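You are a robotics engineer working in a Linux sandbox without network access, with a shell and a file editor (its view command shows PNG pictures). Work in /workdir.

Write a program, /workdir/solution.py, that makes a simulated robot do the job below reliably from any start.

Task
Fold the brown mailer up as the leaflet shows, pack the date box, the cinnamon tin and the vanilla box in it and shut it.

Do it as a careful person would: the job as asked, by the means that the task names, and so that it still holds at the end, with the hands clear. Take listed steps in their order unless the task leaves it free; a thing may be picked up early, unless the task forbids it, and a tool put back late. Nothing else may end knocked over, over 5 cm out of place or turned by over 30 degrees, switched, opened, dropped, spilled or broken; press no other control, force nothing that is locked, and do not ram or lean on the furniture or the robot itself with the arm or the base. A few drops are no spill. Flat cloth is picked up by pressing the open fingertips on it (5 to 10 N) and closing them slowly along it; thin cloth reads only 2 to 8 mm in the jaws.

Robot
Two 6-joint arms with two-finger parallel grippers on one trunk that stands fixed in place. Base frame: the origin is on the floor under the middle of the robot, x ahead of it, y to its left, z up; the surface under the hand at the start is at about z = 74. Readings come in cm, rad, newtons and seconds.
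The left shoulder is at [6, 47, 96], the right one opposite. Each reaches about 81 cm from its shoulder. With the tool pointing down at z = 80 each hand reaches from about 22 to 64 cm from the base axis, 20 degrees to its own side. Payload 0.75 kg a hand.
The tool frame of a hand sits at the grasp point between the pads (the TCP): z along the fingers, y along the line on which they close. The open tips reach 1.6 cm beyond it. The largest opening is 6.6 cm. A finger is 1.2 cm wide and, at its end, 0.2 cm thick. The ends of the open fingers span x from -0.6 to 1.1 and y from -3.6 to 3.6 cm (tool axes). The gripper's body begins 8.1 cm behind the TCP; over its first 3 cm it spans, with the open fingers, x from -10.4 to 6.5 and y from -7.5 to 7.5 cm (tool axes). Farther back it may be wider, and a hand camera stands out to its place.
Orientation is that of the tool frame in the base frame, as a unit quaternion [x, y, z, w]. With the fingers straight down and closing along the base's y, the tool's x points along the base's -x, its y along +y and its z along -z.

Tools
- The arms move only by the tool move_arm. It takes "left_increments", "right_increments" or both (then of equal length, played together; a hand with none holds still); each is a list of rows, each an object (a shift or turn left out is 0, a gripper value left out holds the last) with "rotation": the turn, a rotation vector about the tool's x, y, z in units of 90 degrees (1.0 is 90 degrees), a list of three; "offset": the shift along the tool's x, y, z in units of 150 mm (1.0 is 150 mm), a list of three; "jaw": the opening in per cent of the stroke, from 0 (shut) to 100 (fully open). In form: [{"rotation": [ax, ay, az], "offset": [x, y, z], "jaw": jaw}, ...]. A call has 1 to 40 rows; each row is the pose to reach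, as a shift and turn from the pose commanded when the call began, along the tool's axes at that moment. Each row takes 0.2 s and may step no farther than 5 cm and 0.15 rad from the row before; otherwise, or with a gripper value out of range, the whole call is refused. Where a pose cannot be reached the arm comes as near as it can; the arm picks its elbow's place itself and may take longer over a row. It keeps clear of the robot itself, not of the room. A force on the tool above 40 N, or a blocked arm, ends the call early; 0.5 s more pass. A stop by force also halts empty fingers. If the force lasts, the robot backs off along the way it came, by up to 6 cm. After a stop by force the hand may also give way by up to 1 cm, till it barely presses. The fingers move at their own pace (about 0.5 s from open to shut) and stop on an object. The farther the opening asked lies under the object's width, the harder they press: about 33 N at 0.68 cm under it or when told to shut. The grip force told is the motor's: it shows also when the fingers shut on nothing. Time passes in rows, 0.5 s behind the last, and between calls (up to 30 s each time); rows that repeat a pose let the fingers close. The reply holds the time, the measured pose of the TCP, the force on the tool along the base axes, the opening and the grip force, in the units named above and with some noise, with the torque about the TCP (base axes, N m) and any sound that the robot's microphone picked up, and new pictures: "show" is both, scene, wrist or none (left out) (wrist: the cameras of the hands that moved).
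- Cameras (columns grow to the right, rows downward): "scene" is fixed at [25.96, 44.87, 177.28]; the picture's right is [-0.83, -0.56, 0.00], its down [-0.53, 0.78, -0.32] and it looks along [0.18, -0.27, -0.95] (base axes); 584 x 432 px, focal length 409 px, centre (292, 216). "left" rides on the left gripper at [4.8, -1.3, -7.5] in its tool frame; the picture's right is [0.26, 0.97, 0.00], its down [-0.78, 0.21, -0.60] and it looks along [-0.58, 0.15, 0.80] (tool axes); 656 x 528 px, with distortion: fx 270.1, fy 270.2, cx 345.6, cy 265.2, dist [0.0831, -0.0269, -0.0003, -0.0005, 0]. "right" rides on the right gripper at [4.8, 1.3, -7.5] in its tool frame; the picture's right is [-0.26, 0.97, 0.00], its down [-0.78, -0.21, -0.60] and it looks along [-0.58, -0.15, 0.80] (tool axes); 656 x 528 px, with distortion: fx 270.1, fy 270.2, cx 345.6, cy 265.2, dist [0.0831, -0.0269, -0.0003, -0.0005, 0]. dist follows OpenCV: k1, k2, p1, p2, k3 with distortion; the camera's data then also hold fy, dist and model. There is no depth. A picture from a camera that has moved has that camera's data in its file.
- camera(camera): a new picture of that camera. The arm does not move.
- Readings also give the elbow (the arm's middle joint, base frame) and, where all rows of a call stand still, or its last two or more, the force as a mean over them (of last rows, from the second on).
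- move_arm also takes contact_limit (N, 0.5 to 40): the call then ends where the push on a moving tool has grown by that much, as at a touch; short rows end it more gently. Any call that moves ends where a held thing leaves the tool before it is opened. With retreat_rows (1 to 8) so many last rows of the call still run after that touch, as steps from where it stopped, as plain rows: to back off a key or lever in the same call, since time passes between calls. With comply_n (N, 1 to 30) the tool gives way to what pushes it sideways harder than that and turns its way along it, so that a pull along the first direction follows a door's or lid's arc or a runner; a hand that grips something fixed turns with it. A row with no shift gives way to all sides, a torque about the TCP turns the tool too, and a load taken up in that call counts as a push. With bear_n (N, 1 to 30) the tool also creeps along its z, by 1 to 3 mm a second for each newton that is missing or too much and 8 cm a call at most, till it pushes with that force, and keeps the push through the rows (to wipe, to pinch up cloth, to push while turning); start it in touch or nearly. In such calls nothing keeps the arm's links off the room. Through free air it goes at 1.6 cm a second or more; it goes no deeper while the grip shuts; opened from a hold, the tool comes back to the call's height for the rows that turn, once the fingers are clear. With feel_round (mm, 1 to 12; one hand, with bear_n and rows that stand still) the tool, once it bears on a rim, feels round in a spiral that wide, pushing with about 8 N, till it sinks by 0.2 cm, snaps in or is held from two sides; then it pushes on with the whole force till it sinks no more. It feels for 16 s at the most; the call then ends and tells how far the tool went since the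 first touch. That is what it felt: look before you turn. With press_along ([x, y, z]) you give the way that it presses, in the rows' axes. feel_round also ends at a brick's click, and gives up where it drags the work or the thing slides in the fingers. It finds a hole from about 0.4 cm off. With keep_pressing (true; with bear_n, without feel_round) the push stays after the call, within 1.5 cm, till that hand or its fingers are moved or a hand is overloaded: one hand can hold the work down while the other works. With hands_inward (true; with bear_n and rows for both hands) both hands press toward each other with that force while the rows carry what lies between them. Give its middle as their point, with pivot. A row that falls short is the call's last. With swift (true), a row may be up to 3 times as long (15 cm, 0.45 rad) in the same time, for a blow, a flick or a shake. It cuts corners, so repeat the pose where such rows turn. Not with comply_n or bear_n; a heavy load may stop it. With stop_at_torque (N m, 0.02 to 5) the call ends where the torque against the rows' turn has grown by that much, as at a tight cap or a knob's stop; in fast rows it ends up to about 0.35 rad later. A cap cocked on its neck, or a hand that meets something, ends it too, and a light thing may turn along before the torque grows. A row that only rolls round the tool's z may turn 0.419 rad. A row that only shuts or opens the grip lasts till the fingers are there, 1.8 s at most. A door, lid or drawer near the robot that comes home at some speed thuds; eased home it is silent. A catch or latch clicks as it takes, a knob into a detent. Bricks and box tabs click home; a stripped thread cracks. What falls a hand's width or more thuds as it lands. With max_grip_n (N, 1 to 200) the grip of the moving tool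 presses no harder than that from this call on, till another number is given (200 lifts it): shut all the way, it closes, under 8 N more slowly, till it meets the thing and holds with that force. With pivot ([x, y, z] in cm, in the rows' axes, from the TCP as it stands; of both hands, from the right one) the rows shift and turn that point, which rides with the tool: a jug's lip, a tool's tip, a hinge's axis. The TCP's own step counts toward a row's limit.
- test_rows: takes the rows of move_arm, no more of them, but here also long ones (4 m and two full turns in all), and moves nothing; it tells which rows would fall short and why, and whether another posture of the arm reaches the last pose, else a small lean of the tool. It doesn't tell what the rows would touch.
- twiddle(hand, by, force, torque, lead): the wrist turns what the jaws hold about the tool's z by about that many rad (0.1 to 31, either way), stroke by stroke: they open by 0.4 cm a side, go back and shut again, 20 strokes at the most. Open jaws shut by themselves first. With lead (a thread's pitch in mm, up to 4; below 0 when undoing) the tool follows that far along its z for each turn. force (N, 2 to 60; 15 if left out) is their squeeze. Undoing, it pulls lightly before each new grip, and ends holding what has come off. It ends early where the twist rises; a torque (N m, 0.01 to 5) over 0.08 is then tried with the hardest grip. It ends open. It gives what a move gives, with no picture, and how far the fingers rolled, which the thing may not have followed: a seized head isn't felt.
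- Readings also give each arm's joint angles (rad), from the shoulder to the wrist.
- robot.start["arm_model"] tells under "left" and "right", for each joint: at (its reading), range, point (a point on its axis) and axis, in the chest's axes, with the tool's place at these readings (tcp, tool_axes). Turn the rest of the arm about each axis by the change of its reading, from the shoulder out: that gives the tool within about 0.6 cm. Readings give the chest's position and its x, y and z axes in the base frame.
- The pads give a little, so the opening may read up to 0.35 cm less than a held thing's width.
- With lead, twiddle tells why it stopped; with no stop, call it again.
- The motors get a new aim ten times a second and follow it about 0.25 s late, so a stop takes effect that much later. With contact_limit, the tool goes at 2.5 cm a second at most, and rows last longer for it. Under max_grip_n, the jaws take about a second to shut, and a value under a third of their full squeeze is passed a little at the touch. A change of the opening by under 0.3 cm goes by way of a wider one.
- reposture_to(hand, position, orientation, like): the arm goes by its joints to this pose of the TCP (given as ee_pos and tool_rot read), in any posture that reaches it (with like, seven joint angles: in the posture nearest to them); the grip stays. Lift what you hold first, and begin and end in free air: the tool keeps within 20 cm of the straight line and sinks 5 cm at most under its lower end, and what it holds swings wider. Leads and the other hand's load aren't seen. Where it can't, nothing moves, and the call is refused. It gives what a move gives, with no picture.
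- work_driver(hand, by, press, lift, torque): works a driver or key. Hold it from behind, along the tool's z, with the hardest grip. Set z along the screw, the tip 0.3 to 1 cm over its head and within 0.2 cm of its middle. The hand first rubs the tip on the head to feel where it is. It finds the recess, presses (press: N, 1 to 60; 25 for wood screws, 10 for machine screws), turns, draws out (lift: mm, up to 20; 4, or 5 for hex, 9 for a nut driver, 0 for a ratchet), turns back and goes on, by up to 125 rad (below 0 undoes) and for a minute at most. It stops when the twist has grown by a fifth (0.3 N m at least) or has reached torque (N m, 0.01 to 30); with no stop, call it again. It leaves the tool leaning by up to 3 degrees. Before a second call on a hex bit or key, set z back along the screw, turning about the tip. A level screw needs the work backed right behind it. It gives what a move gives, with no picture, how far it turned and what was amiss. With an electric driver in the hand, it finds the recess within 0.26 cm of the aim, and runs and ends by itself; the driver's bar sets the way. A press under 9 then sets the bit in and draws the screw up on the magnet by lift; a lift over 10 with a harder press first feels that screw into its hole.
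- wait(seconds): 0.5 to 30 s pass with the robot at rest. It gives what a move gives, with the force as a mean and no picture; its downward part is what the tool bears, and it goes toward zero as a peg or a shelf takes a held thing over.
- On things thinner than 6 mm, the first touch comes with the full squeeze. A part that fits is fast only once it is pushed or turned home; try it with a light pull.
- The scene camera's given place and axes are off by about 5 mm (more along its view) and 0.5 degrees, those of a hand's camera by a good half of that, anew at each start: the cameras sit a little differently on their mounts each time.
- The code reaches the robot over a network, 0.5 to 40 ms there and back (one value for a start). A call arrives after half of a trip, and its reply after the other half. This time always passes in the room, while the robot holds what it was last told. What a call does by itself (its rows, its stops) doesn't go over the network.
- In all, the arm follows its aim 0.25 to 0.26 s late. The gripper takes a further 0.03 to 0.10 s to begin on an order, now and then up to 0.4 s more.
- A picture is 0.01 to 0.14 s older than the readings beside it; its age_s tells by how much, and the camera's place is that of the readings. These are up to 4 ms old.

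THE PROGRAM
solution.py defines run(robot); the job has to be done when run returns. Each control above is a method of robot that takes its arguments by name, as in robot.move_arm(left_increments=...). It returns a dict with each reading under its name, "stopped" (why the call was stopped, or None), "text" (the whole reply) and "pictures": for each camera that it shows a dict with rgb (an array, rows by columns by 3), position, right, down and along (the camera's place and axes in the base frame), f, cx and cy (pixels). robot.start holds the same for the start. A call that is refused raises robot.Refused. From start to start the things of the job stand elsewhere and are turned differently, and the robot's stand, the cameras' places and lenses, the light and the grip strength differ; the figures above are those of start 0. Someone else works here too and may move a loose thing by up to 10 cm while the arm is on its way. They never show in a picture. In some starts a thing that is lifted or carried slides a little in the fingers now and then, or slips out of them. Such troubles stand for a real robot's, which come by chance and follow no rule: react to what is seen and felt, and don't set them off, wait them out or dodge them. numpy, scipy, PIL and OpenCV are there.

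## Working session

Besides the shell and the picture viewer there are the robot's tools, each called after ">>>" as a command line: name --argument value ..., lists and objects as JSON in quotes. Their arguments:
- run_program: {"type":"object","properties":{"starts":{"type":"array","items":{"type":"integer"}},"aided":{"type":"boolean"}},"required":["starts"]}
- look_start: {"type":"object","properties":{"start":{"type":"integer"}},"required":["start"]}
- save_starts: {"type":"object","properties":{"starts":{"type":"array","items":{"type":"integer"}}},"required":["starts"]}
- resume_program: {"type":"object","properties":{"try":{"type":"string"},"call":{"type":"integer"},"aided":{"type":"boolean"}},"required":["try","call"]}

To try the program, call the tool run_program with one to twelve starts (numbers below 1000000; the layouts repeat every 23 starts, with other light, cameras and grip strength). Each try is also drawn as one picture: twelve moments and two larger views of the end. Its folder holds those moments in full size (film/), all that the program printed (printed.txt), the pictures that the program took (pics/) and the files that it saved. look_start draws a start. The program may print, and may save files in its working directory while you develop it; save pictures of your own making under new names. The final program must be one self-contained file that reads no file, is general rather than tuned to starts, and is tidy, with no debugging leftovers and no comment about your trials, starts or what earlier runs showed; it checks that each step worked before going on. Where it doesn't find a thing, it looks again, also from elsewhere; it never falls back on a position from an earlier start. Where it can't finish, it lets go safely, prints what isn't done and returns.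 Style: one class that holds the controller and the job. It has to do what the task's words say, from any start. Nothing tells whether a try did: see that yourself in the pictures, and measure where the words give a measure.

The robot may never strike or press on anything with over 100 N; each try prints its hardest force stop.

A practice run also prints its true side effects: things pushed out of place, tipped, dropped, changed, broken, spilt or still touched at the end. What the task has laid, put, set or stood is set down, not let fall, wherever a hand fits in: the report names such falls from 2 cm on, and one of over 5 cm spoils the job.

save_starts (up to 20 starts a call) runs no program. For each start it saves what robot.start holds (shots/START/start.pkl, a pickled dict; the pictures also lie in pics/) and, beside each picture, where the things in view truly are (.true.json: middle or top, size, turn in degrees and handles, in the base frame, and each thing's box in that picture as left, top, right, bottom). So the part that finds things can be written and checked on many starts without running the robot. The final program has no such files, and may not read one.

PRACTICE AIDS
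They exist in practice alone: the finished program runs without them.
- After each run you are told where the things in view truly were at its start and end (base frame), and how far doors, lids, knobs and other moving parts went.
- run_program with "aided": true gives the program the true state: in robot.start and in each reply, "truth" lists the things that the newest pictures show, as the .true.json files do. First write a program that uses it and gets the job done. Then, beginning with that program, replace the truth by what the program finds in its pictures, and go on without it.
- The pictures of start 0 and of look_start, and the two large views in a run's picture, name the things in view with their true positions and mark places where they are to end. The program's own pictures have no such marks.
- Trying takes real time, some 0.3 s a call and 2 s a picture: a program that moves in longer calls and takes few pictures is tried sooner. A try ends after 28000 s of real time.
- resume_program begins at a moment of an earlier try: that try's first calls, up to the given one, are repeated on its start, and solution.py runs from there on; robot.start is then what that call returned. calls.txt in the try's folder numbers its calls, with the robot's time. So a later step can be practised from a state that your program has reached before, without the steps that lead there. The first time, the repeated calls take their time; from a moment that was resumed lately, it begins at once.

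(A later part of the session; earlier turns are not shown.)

```bash
cd /workdir; sed -n 271,530p src/p7_job.py
```

```text
        self.withdraw("left")
        self.park("left")
        self.folds[outer] = 42
        self.observe(outer)
        require(self.folds[outer] > 25, f"the {side} flap is not raised")

    def heard(self, sound):
        return sum(line.count(sound) for line in self.reply["text"].splitlines() if line.startswith("heard"))

    def roll_side(self, side):
        """Rolls a side's inner wall over the ears and works its tabs into their slots."""
        sign, creases = SIDE[side], [f"{side} {name}" for name in ("outer", "top", "inner")]
        if self.folds[creases[1]] + self.folds[creases[2]] < 155:
            steps = self.begin("left", self.roll_plans(side), -0.5)
            self.follow("left", steps[:6], step=1.2)
            self.follow("left", steps[6:13], step=0.8, hold=1)
        else:
            self.follow("left", self.begin("left", self.wall_plans(side), -0.5)[:1])
        upright = self.aimed("left")[:3, :3]
        inward = np.sign(upright[:, 1] @ self.box[:3, 0]) * -sign

        def straddling(height, gap, lean=0):
            frame = pose(upright, place(self.box, (10.47 * sign, -1, height)))
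            return turn(self.box[:3, 1], sign * lean, frame[:3, 3]) @ frame @ shift((0, inward * gap / 2, 0) - TIP)

        self.drive({"left": [(straddling(3.4, 3), np.zeros(3), 3), (straddling(3.5, 2), np.zeros(3), 2)]}, 0.45)
        clicks = self.heard("click")
        self.move("left", straddling(3.6, 1.5), jaw=0, step=0.4, hold=3)
        for lean, jaw in ((4, 0), (-6, 0), (-12, 0), (-17, 0), (-12, 2.2), (-2, 1.7), (-2, 0), (-14, 0)):
            clicks += self.heard("click")
            if clicks < 2:
                self.move("left", straddling(3.6, 0.9, lean), jaw=jaw, step=0.4, hold=2)
            else:
                break
        self.move("left", straddling(3.6, 0.8), jaw=0, step=0.4, hold=1)
        self.note("left", f"rolled: clicks {clicks}")
        self.assume(dict(zip(creases, (90, 80, 100))))
        self.let_go("left")
        self.observe(*creases)
        require(self.folds[creases[0]] > 80 and self.folds[creases[1]] + self.folds[creases[2]] > 165, f"the {side} wall is not locked")
        self.assume({**dict(zip(creases, (90, 80, 100))), f"{side} front ear": 90, f"{side} back ear": 90})
        self.locked.append(side)
        self.assume({wall: 90 for wall in ("front", "back") if self.fixed(wall)})

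    def lock_side(self, side):
        """Makes a side wall, while the right hand holds the front wall upright."""
        if side == "right":
            self.bring_to(SECOND_SIDE)
            self.hold_front("right")
        elif "right" not in self.held:
            self.raise_front()
        for wall in ("back", "front"):
            if self.folds[f"{side} {wall} ear"] < 75:
                self.fold_ear(side, wall)
        if self.folds[f"{side} outer"] < 25:
            self.raise_flap(side)
        self.roll_side(side)

    # -------------------------------------------------------------------------------------- the wings

    def fold_wing(self, side):
        """Creases a wing so far that it springs back to a right angle, while the other hand holds the mailer."""
        hand, wing, inward, toward = OTHER[side], f"{side} wing", 90 + 90 * SIDE[side], -SIDE[side]
        self.bring_to(SECOND_SIDE)
        self.hold_front(side)
        self.observe(wing)
        states = [{wing: angle, "lid": lid} for angle, lid in zip(np.linspace(self.folds[wing], 148, 9),
                                                                 (0, 10, 14, 14, 14, 12, 8, 4, 0))]
        facings = [((inward - 10 * toward, 65, roll), (inward + 30 * toward, 65, roll)) for roll in (0, 180, 90, -90)]
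        steps = self.begin(hand, self.push_plans(wing, (14.3 * SIDE[side], 20.7), states, facings, 3.0), 0.5)
        self.follow(hand, steps, step=1.2, hold=1)
        self.robot.wait(seconds=12)
        self.follow(hand, [(frame, jaw, {wing: state[wing]}) for frame, jaw, state in steps[-2:3:-1]], step=1.5)
        self.withdraw(hand)
        self.park(hand)
        self.assume({wing: 90, "lid": 0})
        self.observe(wing)
        require(self.folds[wing] > 78, f"the {wing} is not folded in")
        if side == "right":
            self.let_go(side)
            self.observe()

    # ------------------------------------------------------------------------------------------ packing

    def take(self, name):
        """Takes a good from where it lies, and lifts it."""
        self.find_goods()
        require(name in self.goods, f"the {name} is not to be seen")
        spot, others = self.goods[name], self.arm_points("left", self.aim["left"], STROKE)
        plan = next(self.vetted("right", self.taking_plans(name), np.vstack(others), 0.1), None)
        require(plan, f"the {name} is out of reach")
        self.move("right", jaw=plan["steps"][0][1])
        self.travel("right", plan["chain"][0])
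        seen = self.fit_good(name, spot, (0.6, 0.6, 0, 0, 0, 0.08))
        require(seen is not None, f"the {name} has been moved")
        error = seen @ np.linalg.inv(spot)
        self.note("right", f"take {name} seen {(np.linalg.inv(spot) @ seen)[:2, 3]}")
        require(np.abs(place(error, place(spot, good_points(name))) - place(spot, good_points(name))).max() < 1.5, f"the {name} has been moved")
        high, low, taking = (error @ frame for frame in plan["path"])
        self.move("right", low)
        self.move("right", taking, step=0.8, hold=1)
        self.move("right", jaw=0, hold=4)
        self.load = {"name": name, "in hand": plan["in hand"], "from": plan["chain"][0], "back": taking}
        self.note("right", "gripped")
        require(abs(self.reply["right_width"] - GOODS[name][1] + 0.1) < 0.4, f"the {name} is not in the hand")
        self.move("right", low, high, step=1.8, hold=1)

    def put_back(self):
        """Sets the good that the right hand holds down where it was taken."""
        if self.reply["right_width"] > 1:
            if self.here("right")[2, 3] > self.load["back"][2, 3] + 1 or np.linalg.norm((self.here("right") - self.load["back"])[:2, 3]) > 2:
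                self.move("right", shift(max(TABLE + 13 - self.here("right")[2, 3], 0) * UP) @ self.aimed("right"), step=1.5)
                self.travel("right", self.load["from"])
            self.move("right", shift(0.2 * UP) @ self.load["back"], step=1.2, hold=1)
            self.move("right", jaw=STROKE, hold=2)
        self.load = None

    def pack(self, name):
        """Takes a good and sets it down in the mailer."""
        self.bring_to(PACKING)
        self.take(name)
        steps = self.begin_setting(name)
        self.move("right", steps[1][0], step=1.8, hold=1)
        seen = self.fit_good(name, self.here("right") @ self.load["in hand"], (0.6, 0.1, 0.2, 0, 0.08, 0.02))
        require(seen is not None and self.reply["right_width"] > 1, f"the {name} has left the hand")
        slid = (np.linalg.inv(self.here("right") @ self.load["in hand"]) @ seen)[0, 3]
        self.note("right", f"slid {slid:.2f}")
        if abs(slid) > 0.3:
            self.load["in hand"] = self.load["in hand"] @ shift((slid, 0, 0))
            steps = self.begin_setting(name, self.aim["right"])
        self.move("right", steps[1][0], steps[2][0], step=1.2, hold=1)
        self.move("right", steps[3][0], step=0.4, hold=1)
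        self.note("right", "down")
        spot = self.here("right") @ self.load["in hand"]
        require(spot[2, 3] < (steps[3][0] @ self.load["in hand"])[2, 3] + 1.2, f"the {name} does not go in")
        self.move("right", jaw=steps[3][1], hold=2)
        self.load = None
        self.follow("right", steps[2:0:-1], step=1.5, hold=1)
        self.check_packed(name, spot)
        self.follow("right", steps[:1])
        self.park("right")
        self.observe()

    def begin_setting(self, name, start=None):
        plans = self.setting_plans(name, self.load["in hand"])
        if start is None:
            plan = next(self.vetted("right", plans, margin=0.1), None)
            require(plan, f"the {name} cannot be set down")
            self.travel("right", plan["chain"][0])
        else:
            plan = next(self.vetted("right", (dict(plan, steps=plan["steps"], **{"from": self.track("right", start, [plan["steps"][0][0]])[-1]}) for plan in plans), margin=-0.2), None)
            require(plan, f"the {name} has slid too far")
        return plan["steps"]

    def check_packed(self, name, spot):
        """Looks from above whether a good lies in the mailer, about where it was let go."""
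        level = shift((CARD + sum(GOODS[other][2] for other in self.packed)) * UP) @ on_table(*footing(spot))
        seen = self.fit_good(name, level, (1, 1, 0, 0, 0, 0.15))
        require(seen is not None, f"the {name} is not in the mailer")
        self.note("right", f"packed at {footing(np.linalg.inv(self.box) @ seen)}")
        self.packed.append(name)

    # ------------------------------------------------------------------------------------------ the lid

    def crease_flap(self):
        """Bends the tuck flap over, so far that it springs back half of the way and stays springy."""
        states = [{"flap": angle, "lid": 0.1 * angle} for angle in np.linspace(self.folds["flap"], 86, 11)[1:]]
        steps = self.pinch("left", "flap", self.pinch_plans("flap", [(-6.4, 29.8)], (-35, -25, -15), states, 4.0), 0.2)
        self.follow("left", steps, step=1.2, hold=1)
        self.robot.wait(seconds=10)
        self.follow("left", steps[-2:4:-1], step=1.5)
        self.let_go("left", 3)
        self.assume({"flap": 48, "lid": 0})
        self.observe("flap", "lid")
        require(self.folds["flap"] > 30, "the tuck flap is not creased")

    def shut_lid(self):
        """The right hand guides the flap in behind the front wall while the left one pushes the lid shut."""
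        self.bring_to(PACKING)
        if self.folds["flap"] < 35:
            self.crease_flap()
        pushing, tucking = list(self.lid_plans()), list(self.tuck_plans())
        lid = self.begin("left", pushing, 0.3)
        self.move("left", lid[0][0], step=1.0)
        flap = self.begin("right", tucking, 0.1)
        self.follow("right", flap[:2], step=1.0, hold=1)
        self.follow("right", flap[2:6], step=0.8, hold=1)
        self.follow("left", lid[1:2], step=0.8, hold=1)
        self.follow_all({"left": lid[2:11], "right": flap[6:]}, step=0.6, hold=1)
        self.withdraw("right")
        self.follow("left", lid[11:], step=0.6, hold=1)
        self.move("left", push=-10 * UP, hold=2)
        self.robot.wait(seconds=8)
        self.move("left")
        self.withdraw("left")
        for hand in HANDS:
            self.park(hand)
        self.observe("lid", "flap")
        require(self.folds["lid"] > 85, "the lid is not shut")

    # ------------------------------------------------------------------------------------------ the job

    def stages(self):
        """The parts of the job in their order, each with what it is to bring about."""
        return [("the blank found", self.calibrate), ("the back wall up", self.crease_back),
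                *((f"the {side} wall locked", functools.partial(self.lock_side, side)) for side in HANDS),
                *((f"the {side} wing folded", functools.partial(self.fold_wing, side)) for side in HANDS[::-1]),
                *((f"the {name} packed", functools.partial(self.pack, name)) for name in GOODS),
                ("the lid shut", self.shut_lid)]

    def release(self, keeping=None):
        """Sets down what is carried and takes the hands aside, except one that keeps its pinch."""
        for hand in HANDS:
            if hand == keeping:
                continue
            self.resume(hand)
            if hand == "right" and self.load:
                self.put_back()
            self.held.pop(hand, None)
            width = self.reply[f"{hand}_width"]
            with contextlib.suppress(RuntimeError):
                self.move(hand, jaw=np.clip(width + 1.5, 3, STROKE) if width > 0.08 else 0, hold=1)
                self.withdraw(hand)
            self.park(hand)

    def recover(self, thorough):
        """Gets ready for another attempt, and looks how things stand. Flat creases are hard to measure, so they count
        as unchanged unless they have clearly moved."""
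        holds = self.held.get("right") == "front" and self.reply["right_width"] > 0.08 and self.box[2, 2] > 0.99
        self.release("right" if holds and not thorough else None)
        if self.tints:
            flat = {name: angle for name, angle in self.folds.items() if abs(angle) < 12}
            self.observe(*(name for name in PANELS if not self.fixed(name) and (name != "lid" or self.fixed("back"))))
            self.assume({name: angle for name, angle in flat.items() if abs(self.folds[name]) < 20})
            self.find_goods()

    def job(self, done=0):
        stages = self.stages()
        for number, (goal, stage) in list(enumerate(stages))[done:]:
            for attempt in range(ATTEMPTS):
                try:
                    if attempt:
                        self.recover(attempt % 3 == 0)
                    stage()
                    break
                except (RuntimeError, self.robot.Refused) as trouble:
                    self.report(goal, trouble)
            else:
                with contextlib.suppress(RuntimeError, self.robot.Refused):
                    self.release()
                print("Not done:", ", ".join(goal for goal, _ in stages[number:]))
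                return
            self.reached(number)
        print("The mailer is folded, packed and shut.")
```

```bash
cd /workdir; cat src/p2_see.py; cat dev/lib.py dev/w.py dev/harness.py dev/job.py dev/build.py
```

```text
    # ----------------------------------------------------------------------------------------- seeing

    def look(self, camera):
        """A new picture, with its camera's calibrated pose."""
        view = dict(self.robot.camera(camera=camera)["pictures"][camera], camera=camera)
        view["given"] = pose(np.c_[view["right"], view["down"], view["along"]], view["position"])
        if camera in HANDS:
            view["readings"] = self.joints(camera) - self.zero[camera]
            view["given"] = np.linalg.inv(self.forward(camera, view["readings"])) @ view["given"]
        view["log"] = np.log(cv2.GaussianBlur(view["rgb"].astype(np.float32), (0, 0), 0.7) + 4)
        return self.posed(view)

    def posed(self, view):
        camera = view["camera"]
        frame = view["given"] @ nudge(self.mount[camera])
        if camera in HANDS:
            frame = self.forward(camera, view["readings"] + self.zero[camera]) @ frame
        return dict(view, pose=frame)

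    @staticmethod
    def card_shade(view, brown_spots):
        """An image in which card is higher than the table, and the mask of where it is one or the other."""
        red, green, blue = np.moveaxis(view["log"], -1, 0)
        hue, warmth = 0.7 * (green - blue) - (red - green), red - blue
        pixels = project(view, brown_spots)
        values = np.array([sample(image, pixels, 0) for image in (hue, warmth, green)])
        usual = np.median(values[:, (values[1] > 0.15) & (values[2] > 3.9)], axis=1)
        brown = (np.abs(hue - usual[0]) < 0.17) & (np.abs(warmth - usual[1]) < 0.27) & (green > usual[2] - 0.8)
        return hue + 0.12 * green, brown

    @staticmethod
    def match_edges(view, shade, usable, points, normals, reach, least):
        """Searches across the model's edges for the steepest fall of `shade`. Returns the points that found
        one, the pixels of those falls and the edges' normals in the picture."""
        pixels = project(view, points)
        run = project(view, points + 0.1 * np.cross(UP, normals)) - pixels
        across = unit(run[:, ::-1] * (1, -1) + 1e-9)
        across *= np.sign(((project(view, points + 0.1 * normals) - pixels) * across).sum(1))[:, None]
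        line = pixels[:, None] + across[:, None] * np.arange(-reach - 3, reach + 4)[:, None]
        windows = np.lib.stride_tricks.sliding_window_view
        fall = windows(sample(shade, line), 7, 1) @ np.array([1, 1, 1, 0, -1, -1, -1]) / 3
        fall *= windows(sample(usable.astype(np.float32), line) > 0.9, 7, 1)[..., [0, -1]].all(-1)
        best = fall[:, 1:-1].argmax(1) + 1
        before, peak, after = (fall[np.arange(len(best)), best + k] for k in (-1, 0, 1))
        offset = best - reach + np.clip((before - after) / np.minimum(2 * (before - 2 * peak + after), -1e-6), -1, 1)
        found = peak > least
        return points[found], (pixels + across * offset[:, None])[found], across[found]

    @staticmethod
    def misses(view, match, moved=np.eye(4)):
        points, pixels, across = match
        return ((project(view, place(moved, points)) - pixels) * across).sum(1)

    @staticmethod
    def blank_edges(step=0.6):
        corners = HALF_OUTLINE + [(-u, v) for u, v in HALF_OUTLINE[-2::-1]]
        points, normals = along_edges(corners, step)
        return points + CARD * UP, normals

    def search_blank(self, view, middle, span, yaws):
        """The pose at which the flat blank's outline best fits a picture laid on the table."""
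        cell, half = 0.4, 85
        steps = np.arange(-half - round(span / cell), half + round(span / cell) + 1) * cell
        grid = np.stack(np.broadcast_arrays(middle[0] + steps, middle[1] + steps[:, None], TABLE + CARD), -1)
        shade, brown = self.card_shade(view, grid[half:-half:2, half:-half:2].reshape(-1, 3))
        pixels = project(view, grid)
        flat = cv2.GaussianBlur(sample(shade, pixels), (0, 0), 1.0)
        usable = cv2.erode((sample(brown, pixels, 0) > 0).astype(np.float32), np.ones((5, 5)))
        slopes = np.clip(np.stack(np.gradient(flat)[::-1], -1), -0.025, 0.025) * usable[..., None]
        slopes = cv2.GaussianBlur(slopes, (0, 0), 1.2)
        points, normals = self.blank_edges()
        results = []
        for yaw in yaws:
            template = np.zeros((2 * half + 1, 2 * half + 1, 2), np.float32)
            column, row = (np.round(points @ about_z(yaw).T / cell).astype(int)[:, :2] + half).T
            template[row, column] = -(normals @ about_z(yaw).T)[:, :2]
            _, score, _, (column, row) = cv2.minMaxLoc(cv2.matchTemplate(slopes, template, cv2.TM_CCORR))
            results.append((score, *grid[row + half, column + half, :2], yaw))
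        return on_table(*max(results)[1:])

    def fit_blank(self, view, frame, freedom):
        """Refines where the flat blank lies as this view has it. Returns that pose and the matched edges."""
        points, normals = self.blank_edges()
        shade, brown = self.card_shade(view, place(frame, points * 0.6))
        scale = view["f"] / np.linalg.norm(view["pose"][:3, 3] - frame[:3, 3])
        local = dict(view, pose=np.linalg.inv(frame) @ view["pose"])
        change = np.zeros(6)
        for reach in (1.6, 1.1, 0.7, 0.4, 0.3):
            reach = max(round(reach * scale), 3)
            moved = dict(view, pose=np.linalg.inv(nudge(change * freedom)) @ local["pose"])
            match = self.match_edges(moved, shade, brown, points, normals, reach, 0.04)
            change = least_squares(lambda x: np.r_[self.misses(local, match, nudge(x * freedom)), x], change,
                                   loss="cauchy", f_scale=max(reach / 5, 0.7)).x
        good = np.abs(self.misses(local, match, nudge(change * freedom))) < 1.5
        return frame @ nudge(change * freedom), tuple(part[good] for part in match)

    def find_blank(self):
        """Finds the flat blank in the scene camera's picture."""
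        view = self.look("scene")
        frame = self.search_blank(view, (42, 15), 32, np.radians(np.arange(0, 360, 4)))
        frame, match = self.fit_blank(view, frame, np.array([1, 1, 0, 0, 0, 0.1]))
        if len(match[0]) < 70:
            raise RuntimeError("the blank is not to be seen")
        self.box = frame
        self.learn_tints(view)
        return view, match

    def match_fingers(self, views):
        """The edges of the open fingertips in a hand's pictures, in the tool's frame."""
        hand = views[0]["camera"]
        mirror = np.array([1, -SIDE[hand], 1])
        edges = [along_edges(corners, 0.08, 0.5) for corners in FINGER_OUTLINES]
        points, normals = (np.vstack(part) for part in zip(*edges))
        points, normals = (points + TIP[2] * UP) * mirror, -normals * mirror
        dark = -np.sqrt(np.mean([view["rgb"].max(2) for view in views], 0)).astype(np.float32)
        local, change = dict(views[0], pose=views[0]["given"]), np.zeros(3)
        for reach in (20, 10, 5):
            moved = dict(local, pose=shift(-change) @ local["pose"])
            match = self.match_edges(moved, dark, dark < 0, points, normals, reach, 1.0)
            change = least_squares(lambda x: np.r_[self.misses(local, match, shift(x)), x], change,
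                                   loss="cauchy", f_scale=reach / 4).x
        return match

    def adjust(self, sightings, fingers):
        """Fits the joints' zeros, the cameras' mounts and the blank's pose to all that was seen of it."""
        spread = np.r_[[0.03] * 12, ([0.3] * 3 + [0.008] * 3) * 2, 0.5, 0.5, 1.0, [0.008] * 3, 2, 2, 0.05]
        start = self.box

        def errors(scaled):
            values = scaled * spread
            self.zero["left"], self.zero["right"], self.mount["left"], self.mount["right"], self.mount["scene"] = (
                values[:30].reshape(5, 6))
            self.box = start @ nudge(np.array([*values[30:32], 0, 0, 0, values[32]]))
            blank = [self.misses(self.posed(view), match, self.box) for view, match in sightings]
            tips = [2 * self.misses(dict(view, pose=view["given"] @ nudge(self.mount[view["camera"]])), match)
                    for view, match in fingers]
            return np.concatenate(blank + tips)

        def softened(scaled):
            error = errors(scaled)
            return np.r_[error / (1 + (error / 2) ** 2) ** 0.25, 6 * scaled]

        before = dict(self.zero)
        error = errors(least_squares(softened, np.zeros(len(spread)), max_nfev=30).x)
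        for hand in HANDS:
            self.aim[hand] = self.aim[hand] + self.zero[hand] - before[hand]
        return np.median(np.abs(error))

import sys,pickle,json,glob,time,os
import numpy as np
np.set_printoptions(precision=2,suppress=True,linewidth=200)
SRC=''.join(open(f).read() for f in sorted(glob.glob('/workdir/src/p[0-8]*.py')))
exec(compile(SRC,'src','exec'))
sys.path.insert(0,'/workdir/dev')
from mont import mont
class Fake:
    def __init__(s,i):
        s.start=pickle.load(open(f'/workdir/shots/{i}/start.pkl','rb')); s.pics=dict(s.start['pictures'])
        s.truth={t['name']:t for c in ('left','right','scene') for t in json.load(open(glob.glob(f'/workdir/shots/{i}/pics/*{c}.true.json')[0]))['things']}
    def camera(s,camera): return {'pictures':{camera:s.pics[camera]}}
def yaw_of(T): return np.degrees(np.arctan2(T[1,0],T[0,0]))

def load(ck,view=None):
    n,d=pickle.load(open(ck,'rb')); m=MailerPacker.__new__(MailerPacker); d.pop('pinch',None); m.__dict__.update(d)
    if view:
        v=pickle.load(open(view,'rb')); m.aim=dict(v['aim']); m.jaw=dict(v['jaw']); m.box=v['box']; m.folds=dict(v['folds'])
    return m
def why(m,hand,plans,things=None,n=12):
    things=m.surroundings(hand) if things is None else things
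    k=0
    for plan in plans:
        path,jaws,states=zip(*plan['steps']); touch=plan.get('touch',()); rest=[x for x in PANELS if x not in touch]
        for q in ([plan['from']] if 'from' in plan else m.postures(hand,path[0])):
            ch=m.track(hand,q,path,99,9)[1:]; lw=m.leeway(ch)
            if lw<0.03:
                if lw>-0.6: L=np.minimum(ch-LOW,HIGH-ch); i,j=np.unravel_index(L.argmin(),L.shape); print('  lee %.2f step %d joint %d swing %.2f'%(lw,i,j,np.abs(np.diff(ch,axis=0)).max(initial=0)))
                continue
            c=[m.clearance(hand,q,j,np.vstack([things,m.card_points(f,rest)]),m.card_points(f,touch)) for q,j,f in zip(ch,jaws,states)]
            print('z',path[-1][:3,2],'lee %.2f'%lw,'clear',np.round(c,1)); k+=1
        if k>=n: break
def layout(i):
    f=Fake(i); m=MailerPacker(f); t=f.truth; b=t.get('brown mailer') or t.get('brown mailer inside')
    m.box=on_table(*b['centre'][:2],np.radians(b['yaw'])); b=t.get('goods board')
    if b is None:
        c=t['cinnamon tin']; b=dict(centre=c['centre'],yaw=c['yaw'])
    g=np.array([(x,y,z) for x in np.linspace(-9.5,9.5,11) for y in np.linspace(-12.5,12.5,13) for z in (0.15,1.6) if z>1 or abs(x)>9 or abs(y)>12]+[(x,y,3.2) for x in np.linspace(-6,6,7) for y in np.linspace(-10.5,10.5,11)])
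    m.clutter=balls(place(on_table(*b['centre'][:2],np.radians(b['yaw'])),g)); return m
def where(B): return '(%.0f %.0f %.0f)'%(*B[:2,3],yaw_of(B))
def showlog(run,ck,a,b,tip=TIP,hand=None,box=None):
    m=load(ck); B=np.linalg.inv(m.box if box is None else box)
    for n,h,sent,q,w,way,push,aim in pickle.load(open(run+'/log.pkl','rb')):
        if a<=n<=b and hand in (None,h):
            T=B@m.forward(h,q+m.zero[h]); A=B@m.forward(h,aim+m.zero[h])
            print(n,h[0],'tip',place(T,tip),'aim',place(A,tip),'F',(B[:3,:3]@w[:3]).round(1),'push',(B[:3,:3]@push).round(1),'y',T[:3,1].round(1))
class Dry(MailerPacker):
    """offline stand-in: plays nothing, the arm is where it is aimed"""
    def play(s,orders,options):
        for h in orders: s.sent[h]=orders[h][-1][0]
    def swing(s,h,g): s.aim[h]=g; s.sent[h]=s.forward(h,g)
    def joints(s,h): return s.aim[h] if hasattr(s,'aim') else MailerPacker.joints(s,h)
    def rep(s,h,tag='',tip=None): print('rep',h,tag)
    def see(s,tag='',cam=''): pass
    def observe(s,tag='',cam=''): print('observe',tag)
    def ck(s,n): print('ck',n)
    note=rep
class Mute:
    def wait(s,**k): pass
def dry(exp,ck,view=None,prep=None):
    m=load(ck,view); m.__class__=Dry; m.robot=Mute(); g=dict(globals()); exec(open(exp).read(),g)
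    if prep: prep(m)
    g['experiment'](m); return m
def culprit(m,hand,plan,things=None):
    """nearest thing per step"""
    things=m.surroundings(hand) if things is None else things
    path,jaws,states=zip(*plan['steps']); touch=plan.get('touch',())
    ch=max((m.track(hand,q,path,99,9)[1:] for q in m.postures(hand,path[0])),key=m.leeway); out=[]
    for q,j,s in zip(ch,jaws,states):
        c={n:(m.clearance(hand,q,j,NOTHING,m.card_points(s,[n])) if n in touch else m.clearance(hand,q,j,m.card_points(s,[n]),balls(np.array([[500,0,0]])))) for n in PANELS}
        c['things']=m.clearance(hand,q,j,things,balls(np.array([[500,0,0]]))); c['none']=m.clearance(hand,q,j,NOTHING,balls(np.array([[500,0,0]])))-1e-6
        n=min(c,key=c.get); out.append('%s %.1f'%(n.replace('left ','L').replace('right ','R'),c[n]))
    return 'lee %.2f '%m.leeway(ch)+' | '.join(out)
def margin_of(m,hand,plan,things=None,floor=-9):
    things=m.surroundings(hand) if things is None else things
    path,jaws,states=zip(*plan['steps']); touch=plan.get('touch',()); rest=[x for x in PANELS if x not in touch]
    ch=max((m.track(hand,q,path,99,9)[1:] for q in m.postures(hand,path[0])),key=m.leeway); lw=m.leeway(ch)
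    if lw<0.03: return -9,lw
    w=9
    for q,j,f in list(zip(ch,jaws,states))[::-1]:
        w=min(w,m.clearance(hand,q,j,np.vstack([things,m.card_points(f,rest)]),m.card_points(f,touch)))
        if w<floor: break
    return w,lw
Dry.ang=lambda s,*a:''
Dry.heard=lambda s,x:2
def truth_of(v): return pickle.load(open(v,'rb'))['truth']

class Walk(Dry):
    """offline walk through the whole job"""
    def observe(s,*a,**k):
        if not k.get('aloft'): s.box=on_table(*footing(s.box))
    def confirm(s): pass
    def note(s,*a): pass
    def bear(s,*a): pass
    def plough(s,h,plan,f): s.aim[h]=plan['chain'][-1]; s.sent[h]=s.forward(h,s.aim[h]); s.move(h,shift(-2.5*plan['ways'][0]+UP)@s.aimed(h)); return 3.6
    def grip(s,h,n): s.held[h]=n
    def fit_good(s,n,f,sp): s.reply=dict(s.reply,right_width=GOODS[n][1]); return f
    def find_goods(s):
        for n in GOODS:
            t=s.truth[n]; s.goods[n]=shift((0,0,t['foot_top_z'][0]-TABLE))@on_table(*t['centre'][:2],np.radians(t['yaw']))
def walker(i):
    m=layout(i); m.truth=Fake(i).truth; m.__class__=Walk; m.robot=Mute()
    for h in HANDS: m.park(h)
    return m
def walk(i,upto=99,m=None,start=1):
    import traceback
    m=m or walker(i); o='%2d %s'%(i,where(m.box))
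    for k,(name,f) in list(enumerate(m.stages()))[start:upto]:
        t0=time.time()
        try: f(); o+=' | %s %.0fs'%(where(m.box) if k in(1,2,3,6) else k,time.time()-t0)
        except Exception as e:
            tb=traceback.extract_tb(sys.exc_info()[2]); o+=' FAIL %s: %r at %s'%(name,e,'>'.join('%s:%d'%(t.name,t.lineno) for t in tb[1:] if t.name!='<lambda>')); break
    print(o,flush=True); return m
def resumed(ck):
    m=load(ck); m.__class__=Walk; m.robot=Mute(); m.truth=pickle.load(open(sorted(glob.glob(os.path.dirname(ck)+'/v*.pkl'))[-1],'rb'))['truth']; return m
from lib import *
from multiprocessing import Pool
def f(i): walk(i,int(sys.argv[2]) if len(sys.argv)>2 else 99)
if __name__=='__main__':
    with Pool(2) as p: p.map(f,eval(sys.argv[1]),1)


# ======== development harness (not part of the final program) ========
import sys, pickle, base64, zlib, time, traceback
np.set_printoptions(precision=1, suppress=True, linewidth=200)
def short(n): return n.replace('brown mailer ','').replace('right ','R').replace('left ','L').replace(' wall','').replace('wall ','').replace('lid wing','wing').replace('tuck ','').replace(' ','')
def yaw_of(T): return np.degrees(np.arctan2(T[1,0],T[0,0]))
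def where(B): return '(%.1f %.1f %.0f)'%(*B[:2,3],yaw_of(B))
LOG=[]
NAMES={'front wall':'front','back wall':'back','lid':'lid','tuck flap':'flap',**{f'{d} {a}':f'{d} {b}' for d in HANDS for a,b in (('front ear','front ear'),('back ear','back ear'),('outer wall','outer'),('wall top','top'),('inner wall','inner'),('lid wing','wing'))}}
MID={'floor':(0,0),'front':(0,-9.78),'back':(0,9.82),'lid':(0,19.45),'flap':(0,28.8),**{f'{d} {a}':(SIDE[d]*u,v) for d in HANDS for a,u,v in (('outer',14,0),('top',17.98,0),('inner',21.91,0),('front ear',12.76,-9.68),('back ear',12.76,9.68),('wing',11.9,19.48))}}
def log(*a):
    with open('log.txt','a') as f: print(*a,file=f)
class Spy:
    def __init__(s,robot,n=0): s.r=robot; s.n=n; s.start=robot.start; s.Refused=robot.Refused; s.truth={}; s.new={}; s.sounds=[]
    def __getattr__(s,name):
        if name.startswith('__'): raise AttributeError(name)
        def f(**kw):
            r=getattr(s.r,name)(**kw); s.n+=1
            if r.get('truth'): s.new={t['name']:t for t in r['truth']}; s.truth.update(s.new)
            if r.get('stopped'): log('   [%d] STOPPED'%s.n,r['stopped'])
            for l in r['text'].split('\n'):
                if 'sound' in l.lower() or 'heard' in l or 'click' in l or 'thud' in l or 'out of reach' in l: log('   [%d]'%s.n,l[:150])
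            return r
        return f
class Dev(MailerPacker):
    def play(s,orders,options):
        r=MailerPacker.play(s,orders,options)
        if not r:
            for h in orders: LOG.append((s.robot.n,h,s.sent[h],s.joints(h)-s.zero[h],np.r_[s.reply[h+'_wrist_force'],s.reply[h+'_wrist_torque']],s.way[h].copy(),s.push[h].copy(),s.aim[h]-s.zero[h],s.reply[h+'_width']))
        return r
    def note(s,h,tag,tip=TIP): s.rep(h,tag,tip)
    def true_state(s):
        T={('floor' if n=='brown mailer' else NAMES.get(n[13:])):t for n,t in s.robot.new.items() if n.startswith('brown mailer')}; T.pop(None,None)
        if len(T)<3: return None
        folds=dict(s.folds,**{n:t['now'] for n,t in T.items() if 'now' in t}); F=panel_frames(folds)
        def known(n): return n in ('floor',None) or (n in T and known(PANELS[n][0]))
        ns=[n for n in T]; W=np.array([1 if known(n) else 0.15 for n in ns])[:,None]
        P=np.array([place(F[n],(*MID[n],0.15)) for n in ns]); Q=np.array([T[n]['centre'] for n in ns])+(0,0,0.04)
        B0=np.linalg.inv(s.fix)@s.box if hasattr(s,'fix') else s.box
        x=least_squares(lambda x:np.r_[(W*(place(B0@nudge(x),P)-Q)).ravel(),0.01*x[:3],0.1*x[3:]],np.zeros(6)).x
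        return B0@nudge(x),folds
    def look(s,camera):
        v=MailerPacker.look(s,camera); s._tag=sys._getframe(2).f_code.co_name
        if s.box is not None: s.keep(v,s._tag)
        return v
    def fit_mailer(s,view,creases=(),aloft=False):
        s._ask=(creases,aloft); s.keep(view,s._tag); s._ask=None; B0,F0=s.box,dict(s.folds)
        st=MailerPacker.fit_mailer(s,view,creases,aloft); D=np.linalg.inv(B0)@st['box']
        def off(D): return '%s %s'%(D[:3,3].round(1)+0,np.degrees(Rotation.from_matrix(D[:3,:3]).as_rotvec()).round()+0)
        o='   [%d] %s %s moved %s '%(s.robot.n,s._tag,where(st['box']),off(D))+' '.join('%s=%.0f'%(short(n),st[n]) for n in PANELS if n in creases or abs(st[n]-F0[n])>4)
        with s.imagining(st):
            t=s.true_state()
            if t:
                if not hasattr(s,'fix'): s.fix=s.box@np.linalg.inv(t[0])
                D=np.linalg.inv(s.fix@t[0])@s.box; e=' '.join('%s %.0f not %.0f'%(short(n),t[1][n],st[n]) for n in PANELS if abs(t[1][n]-st[n])>4.5 and n not in s.locked)
                if e or np.abs(D[:2,3]).max()>0.25 or np.abs(D[:3,:3]-np.eye(3)).max()>0.03: o+='  ERR %s %s'%(off(D),e)
        log(o); return st
    def ck(s,name):
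        d={k:v for k,v in s.__dict__.items() if k not in ('robot','sightings','reply') and not k.startswith('_')}
        d['reply']={k:v for k,v in s.reply.items() if k not in ('pictures','arm_model','truth')}
        pickle.dump((s.robot.n,d),open('ck_%s.pkl'%name,'wb')); log('== ck',name,'call',s.robot.n,'t=%.0f'%s.reply['clock'])
    def keep(s,v,tag=''):
        pickle.dump(dict(view={k:x for k,x in v.items() if k!='log'},box=s.box,folds=dict(s.folds),truth=dict(s.robot.truth),new=list(s.robot.new),aim={h:s.joints(h) for h in HANDS},jaw=dict(s.jaw),tag=tag,ask=getattr(s,'_ask',None),held=dict(s.held),fix=getattr(s,'fix',None),zero=dict(s.zero),mount=dict(s.mount),locked=list(s.locked),tints=getattr(s,'tints',None),clutter=s.clutter,goods=dict(s.goods),packed=list(s.packed)),open('v%03d.pkl'%s.robot.n,'wb'))
    def rep(s,h,tag='',tip=TIP):
        B=np.linalg.inv(s.box); a=place(B@s.here(h),tip); b=place(B@s.aimed(h),tip)
        log('   [%d]'%s.robot.n,tag,h[0],'tip',a,'err',a-b,'F',B[:3,:3]@np.array(s.reply[h+'_wrist_force']),'w',s.reply[h+'_width'])
def run(robot):
    if CK:
        n,d=pickle.loads(zlib.decompress(base64.b64decode(CK))); m=Dev.__new__(Dev); m.__dict__.update(d); m.robot=Spy(robot,n)
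    else: m=Dev(Spy(robot))
    try: experiment(m)
    except SystemError as e: print(e)
    except Exception: print(''.join(traceback.format_exc().splitlines(True)[-7:]))
    pickle.dump(LOG,open('log.pkl','wb'))
def _report(s,goal,trouble):
    tb=traceback.extract_tb(trouble.__traceback__); w='>'.join(t.name for t in tb[1:] if t.name not in ('require','<lambda>','play','drive','move','follow','follow_all'))
    o='!! [%d] t=%.0f %s: %s (%s)'%(s.robot.n,s.reply['clock'],goal,str(trouble)[:90],w); log(o); print(o); s.ck('f%d'%s.robot.n); s._fails=getattr(s,'_fails',0)+1
    if s._fails>=MAXFAIL: raise SystemError('enough')
def _reached(s,k):
    s.done=k+1
    if k==0: s.observe()
    s.ck('s%d'%s.done)
    if s.done>=UPTO: raise SystemError('up to here')
Dev.report=_report; Dev.reached=_reached; MAXFAIL=5; UPTO=99
def _peek(s,tag=''):
    s.look('scene'); t=s.true_state(); B=s.fix@t[0]
    T={NAMES.get(n[13:]):x['now'] for n,x in s.robot.new.items() if 'now' in x and n.startswith('brown mailer')}
    o='   [%d] t=%.1f peek %s %s tilt %s '%(s.robot.n,s.reply['clock'],tag,where(B),np.degrees(np.arcsin(B[2,:2])).round())+' '.join('%s=%.0f'%(short(n),a) for n,a in T.items() if abs(a)>2)
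    log(o)
Dev.peek=_peek
def experiment(m): m.job(getattr(m,'done',0))
import sys,glob,pickle,base64,zlib,os
# usage: build.py experiment.py [checkpoint.pkl]   |   build.py final
os.chdir('/workdir')
src=''.join(open(f).read() for f in sorted(glob.glob('src/p[0-8]*.py')))
if sys.argv[1]=='final': out=src+open('src/p9_run.py').read()
else:
    ck=''
    if len(sys.argv)>2:
        b=open(sys.argv[2],'rb').read(); ck=base64.b64encode(zlib.compress(b)).decode(); print('resume: try',os.path.dirname(sys.argv[2]),'call',pickle.loads(b)[0])
    out=src+open('dev/harness.py').read()+open(sys.argv[1]).read()+'\nCK=%r\n'%ck
compile(out,'solution.py','exec'); open('solution.py','w').write(out)
```

```bash
cd /workdir; cat dev/map1.py dev/t1.py dev/ed.py; ls runs | tail -20; ls shots | head -40
```

```text
from lib import *
from multiprocessing import Pool
def base():
    m=walker(1); m.clutter=NOTHING; return m
M=base()
def ok(m,hand,plans,margin,things=None): return next(m.vetted(hand,plans,m.clutter if things is None else things,margin),None)
def crease(p):
    m=M; m.assume({**{n:0 for n in PANELS},'box':on_table(p[0],p[1],np.radians(p[2])),'back':90}); o=''
    pinch=m.pinch_pose((-11.3,11.1),-33,-90)
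    st=[dict(m.creased(a)) for a in (90,110,130,150,165,176)]
    l=ok(m,'left',[{'steps':m.held_steps(EAR,pinch,st),'touch':[EAR,'back'],'avoid':[]}],-9)
    r=ok(m,'right',m.ramp_plans(),0.8)
    return '.' if l and r else 'L' if r else 'R' if l else 'X'
def rock(p):
    m=M; flat=on_table(p[0],p[1],np.radians(p[2])); m.assume({**{n:0 for n in PANELS},'box':flat,'back':92,EAR:-10,'right back ear':-40})
    st=[{EAR:12}]+[{"box": rocked(flat, a), EAR: np.interp(a, (0, 66), (12, 33))} for a in range(11, 67, 11)]
    l=ok(m,'left',m.pinch_plans(EAR,[(-12.2,10.3)],(-25,-20,-30),st,rolls=[-90]),-2)
    m.assume({'box':rocked(flat,43),'back':72,EAR:33,'right back ear':-12})
    r=ok(m,'right',m.front_plans(),0.4)
    return '.' if l and r else 'L' if r else 'R' if l else 'X'
def side(p):
    m=M; flat=on_table(p[0],p[1],np.radians(p[2])); m.assume({**{n:0 for n in PANELS},'box':flat,'back':76,'front':90,EAR:5,'right back ear':-15})
    r=ok(m,'right',[{'steps':m.held_steps('front',m.pinch_pose((8.2,-10.9),135,roll),[{},{'box':shift(3.5*UP)@flat}]),'touch':['front','right front ear']} for roll in (90,-90)],0.2)
    if not r: return 'R'
    if not ok(m,'left',m.ear_push_plans('left','back',149),-1): return 'b'
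    m.assume({EAR:90,'back':80})
    if not ok(m,'left',m.ear_push_plans('left','front',149),-1): return 'f'
    m.assume({'left front ear':90})
    with m.imagining({'box':rocked(flat,11),'front':82}):
        if not ok(m,'left',m.flap_plans('left'),0): return 's'
    m.assume({'left outer':42})
    if not ok(m,'left',m.roll_plans('left'),-0.5): return 'r'
    return '.'
if __name__=='__main__':
    f=eval(sys.argv[1]); X=range(32,47,2); Y=range(36,17,-2); W=range(-130,-69,10)
    pts=[(x,y,w) for w in W for y in Y for x in X]
    with Pool(2) as p: R=dict(zip(pts,p.map(f,pts,8)))
    print('    '+'  '.join('%-8d'%w for w in W))
    for y in Y: print('%2d  '%y+'  '.join(''.join(R[x,y,w] for x in X) for w in W))
from lib import *
ims=[]
def room(m,view):
    _, warmth, light = m.colours(view)
    pale = np.minimum(m.tints[1] - 0.2 - warmth, light - m.tints[2] + 0.6)
    out=[]
    for o in m.patches(view, pale, 80.5, (42, 12), (85, 72), 0.3):
        h=cv2.convexHull(o)[:,0]
        if cv2.contourArea(h)>15: out.append(h)
    return out
for i in range(23):
    f=Fake(i); m=MailerPacker(f); m.find_blank(); v=m.look('scene')
    x,y=np.meshgrid(np.arange(90,30,-0.25),np.arange(80,0,-0.25),indexing='ij')
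    px=project(v,np.stack([x,y,np.full_like(x,80.5)],-1)).astype(np.float32)
    im=cv2.remap(v['rgb'],px[...,0],px[...,1],cv2.INTER_LINEAR)
    for h in room(m,v): cv2.polylines(im,[np.int32(np.c_[(80-h[:,1])*4,(90-h[:,0])*4])],True,(255,0,255),1)
    cv2.putText(im,str(i),(4,230),0,0.6,(255,255,0),2); ims.append(im)
ims+=[ims[0]*0]
cv2.imwrite('v.png',np.vstack([np.hstack(ims[k:k+6]) for k in range(0,24,6)])[...,::-1])
def sub(p,a,b,n=1):
    import glob
    p=glob.glob('/workdir/src/p%s*.py'%p)[0] if isinstance(p,int) else p
    s=open(p).read(); assert s.count(a)==n,(s.count(a),a); open(p,'w').write(s.replace(a,b))
def rep(p,a,b,new):
    """replace from marker a up to marker b (None = end)"""
    import glob
    p=glob.glob('/workdir/src/p%s*.py'%p)[0] if isinstance(p,int) else p
    s=open(p).read(); i=s.index(a); j=s.index(b,i+1) if b else len(s); open(p,'w').write(s[:i]+new+s[j:])
057_start0
057_start1
057_start2
057_start9
058_start21
059_start0
059_start1
059_start13
059_start16
059_start2
059_start21
059_start5
059_start9
060_start0
061_start0
061_start1
061_start21
061_start3
061_start5
061_start7
0
1
10
11
12
13
14
15
16
17
18
19
2
20
21
22
3
4
5
6
7
8
9
```

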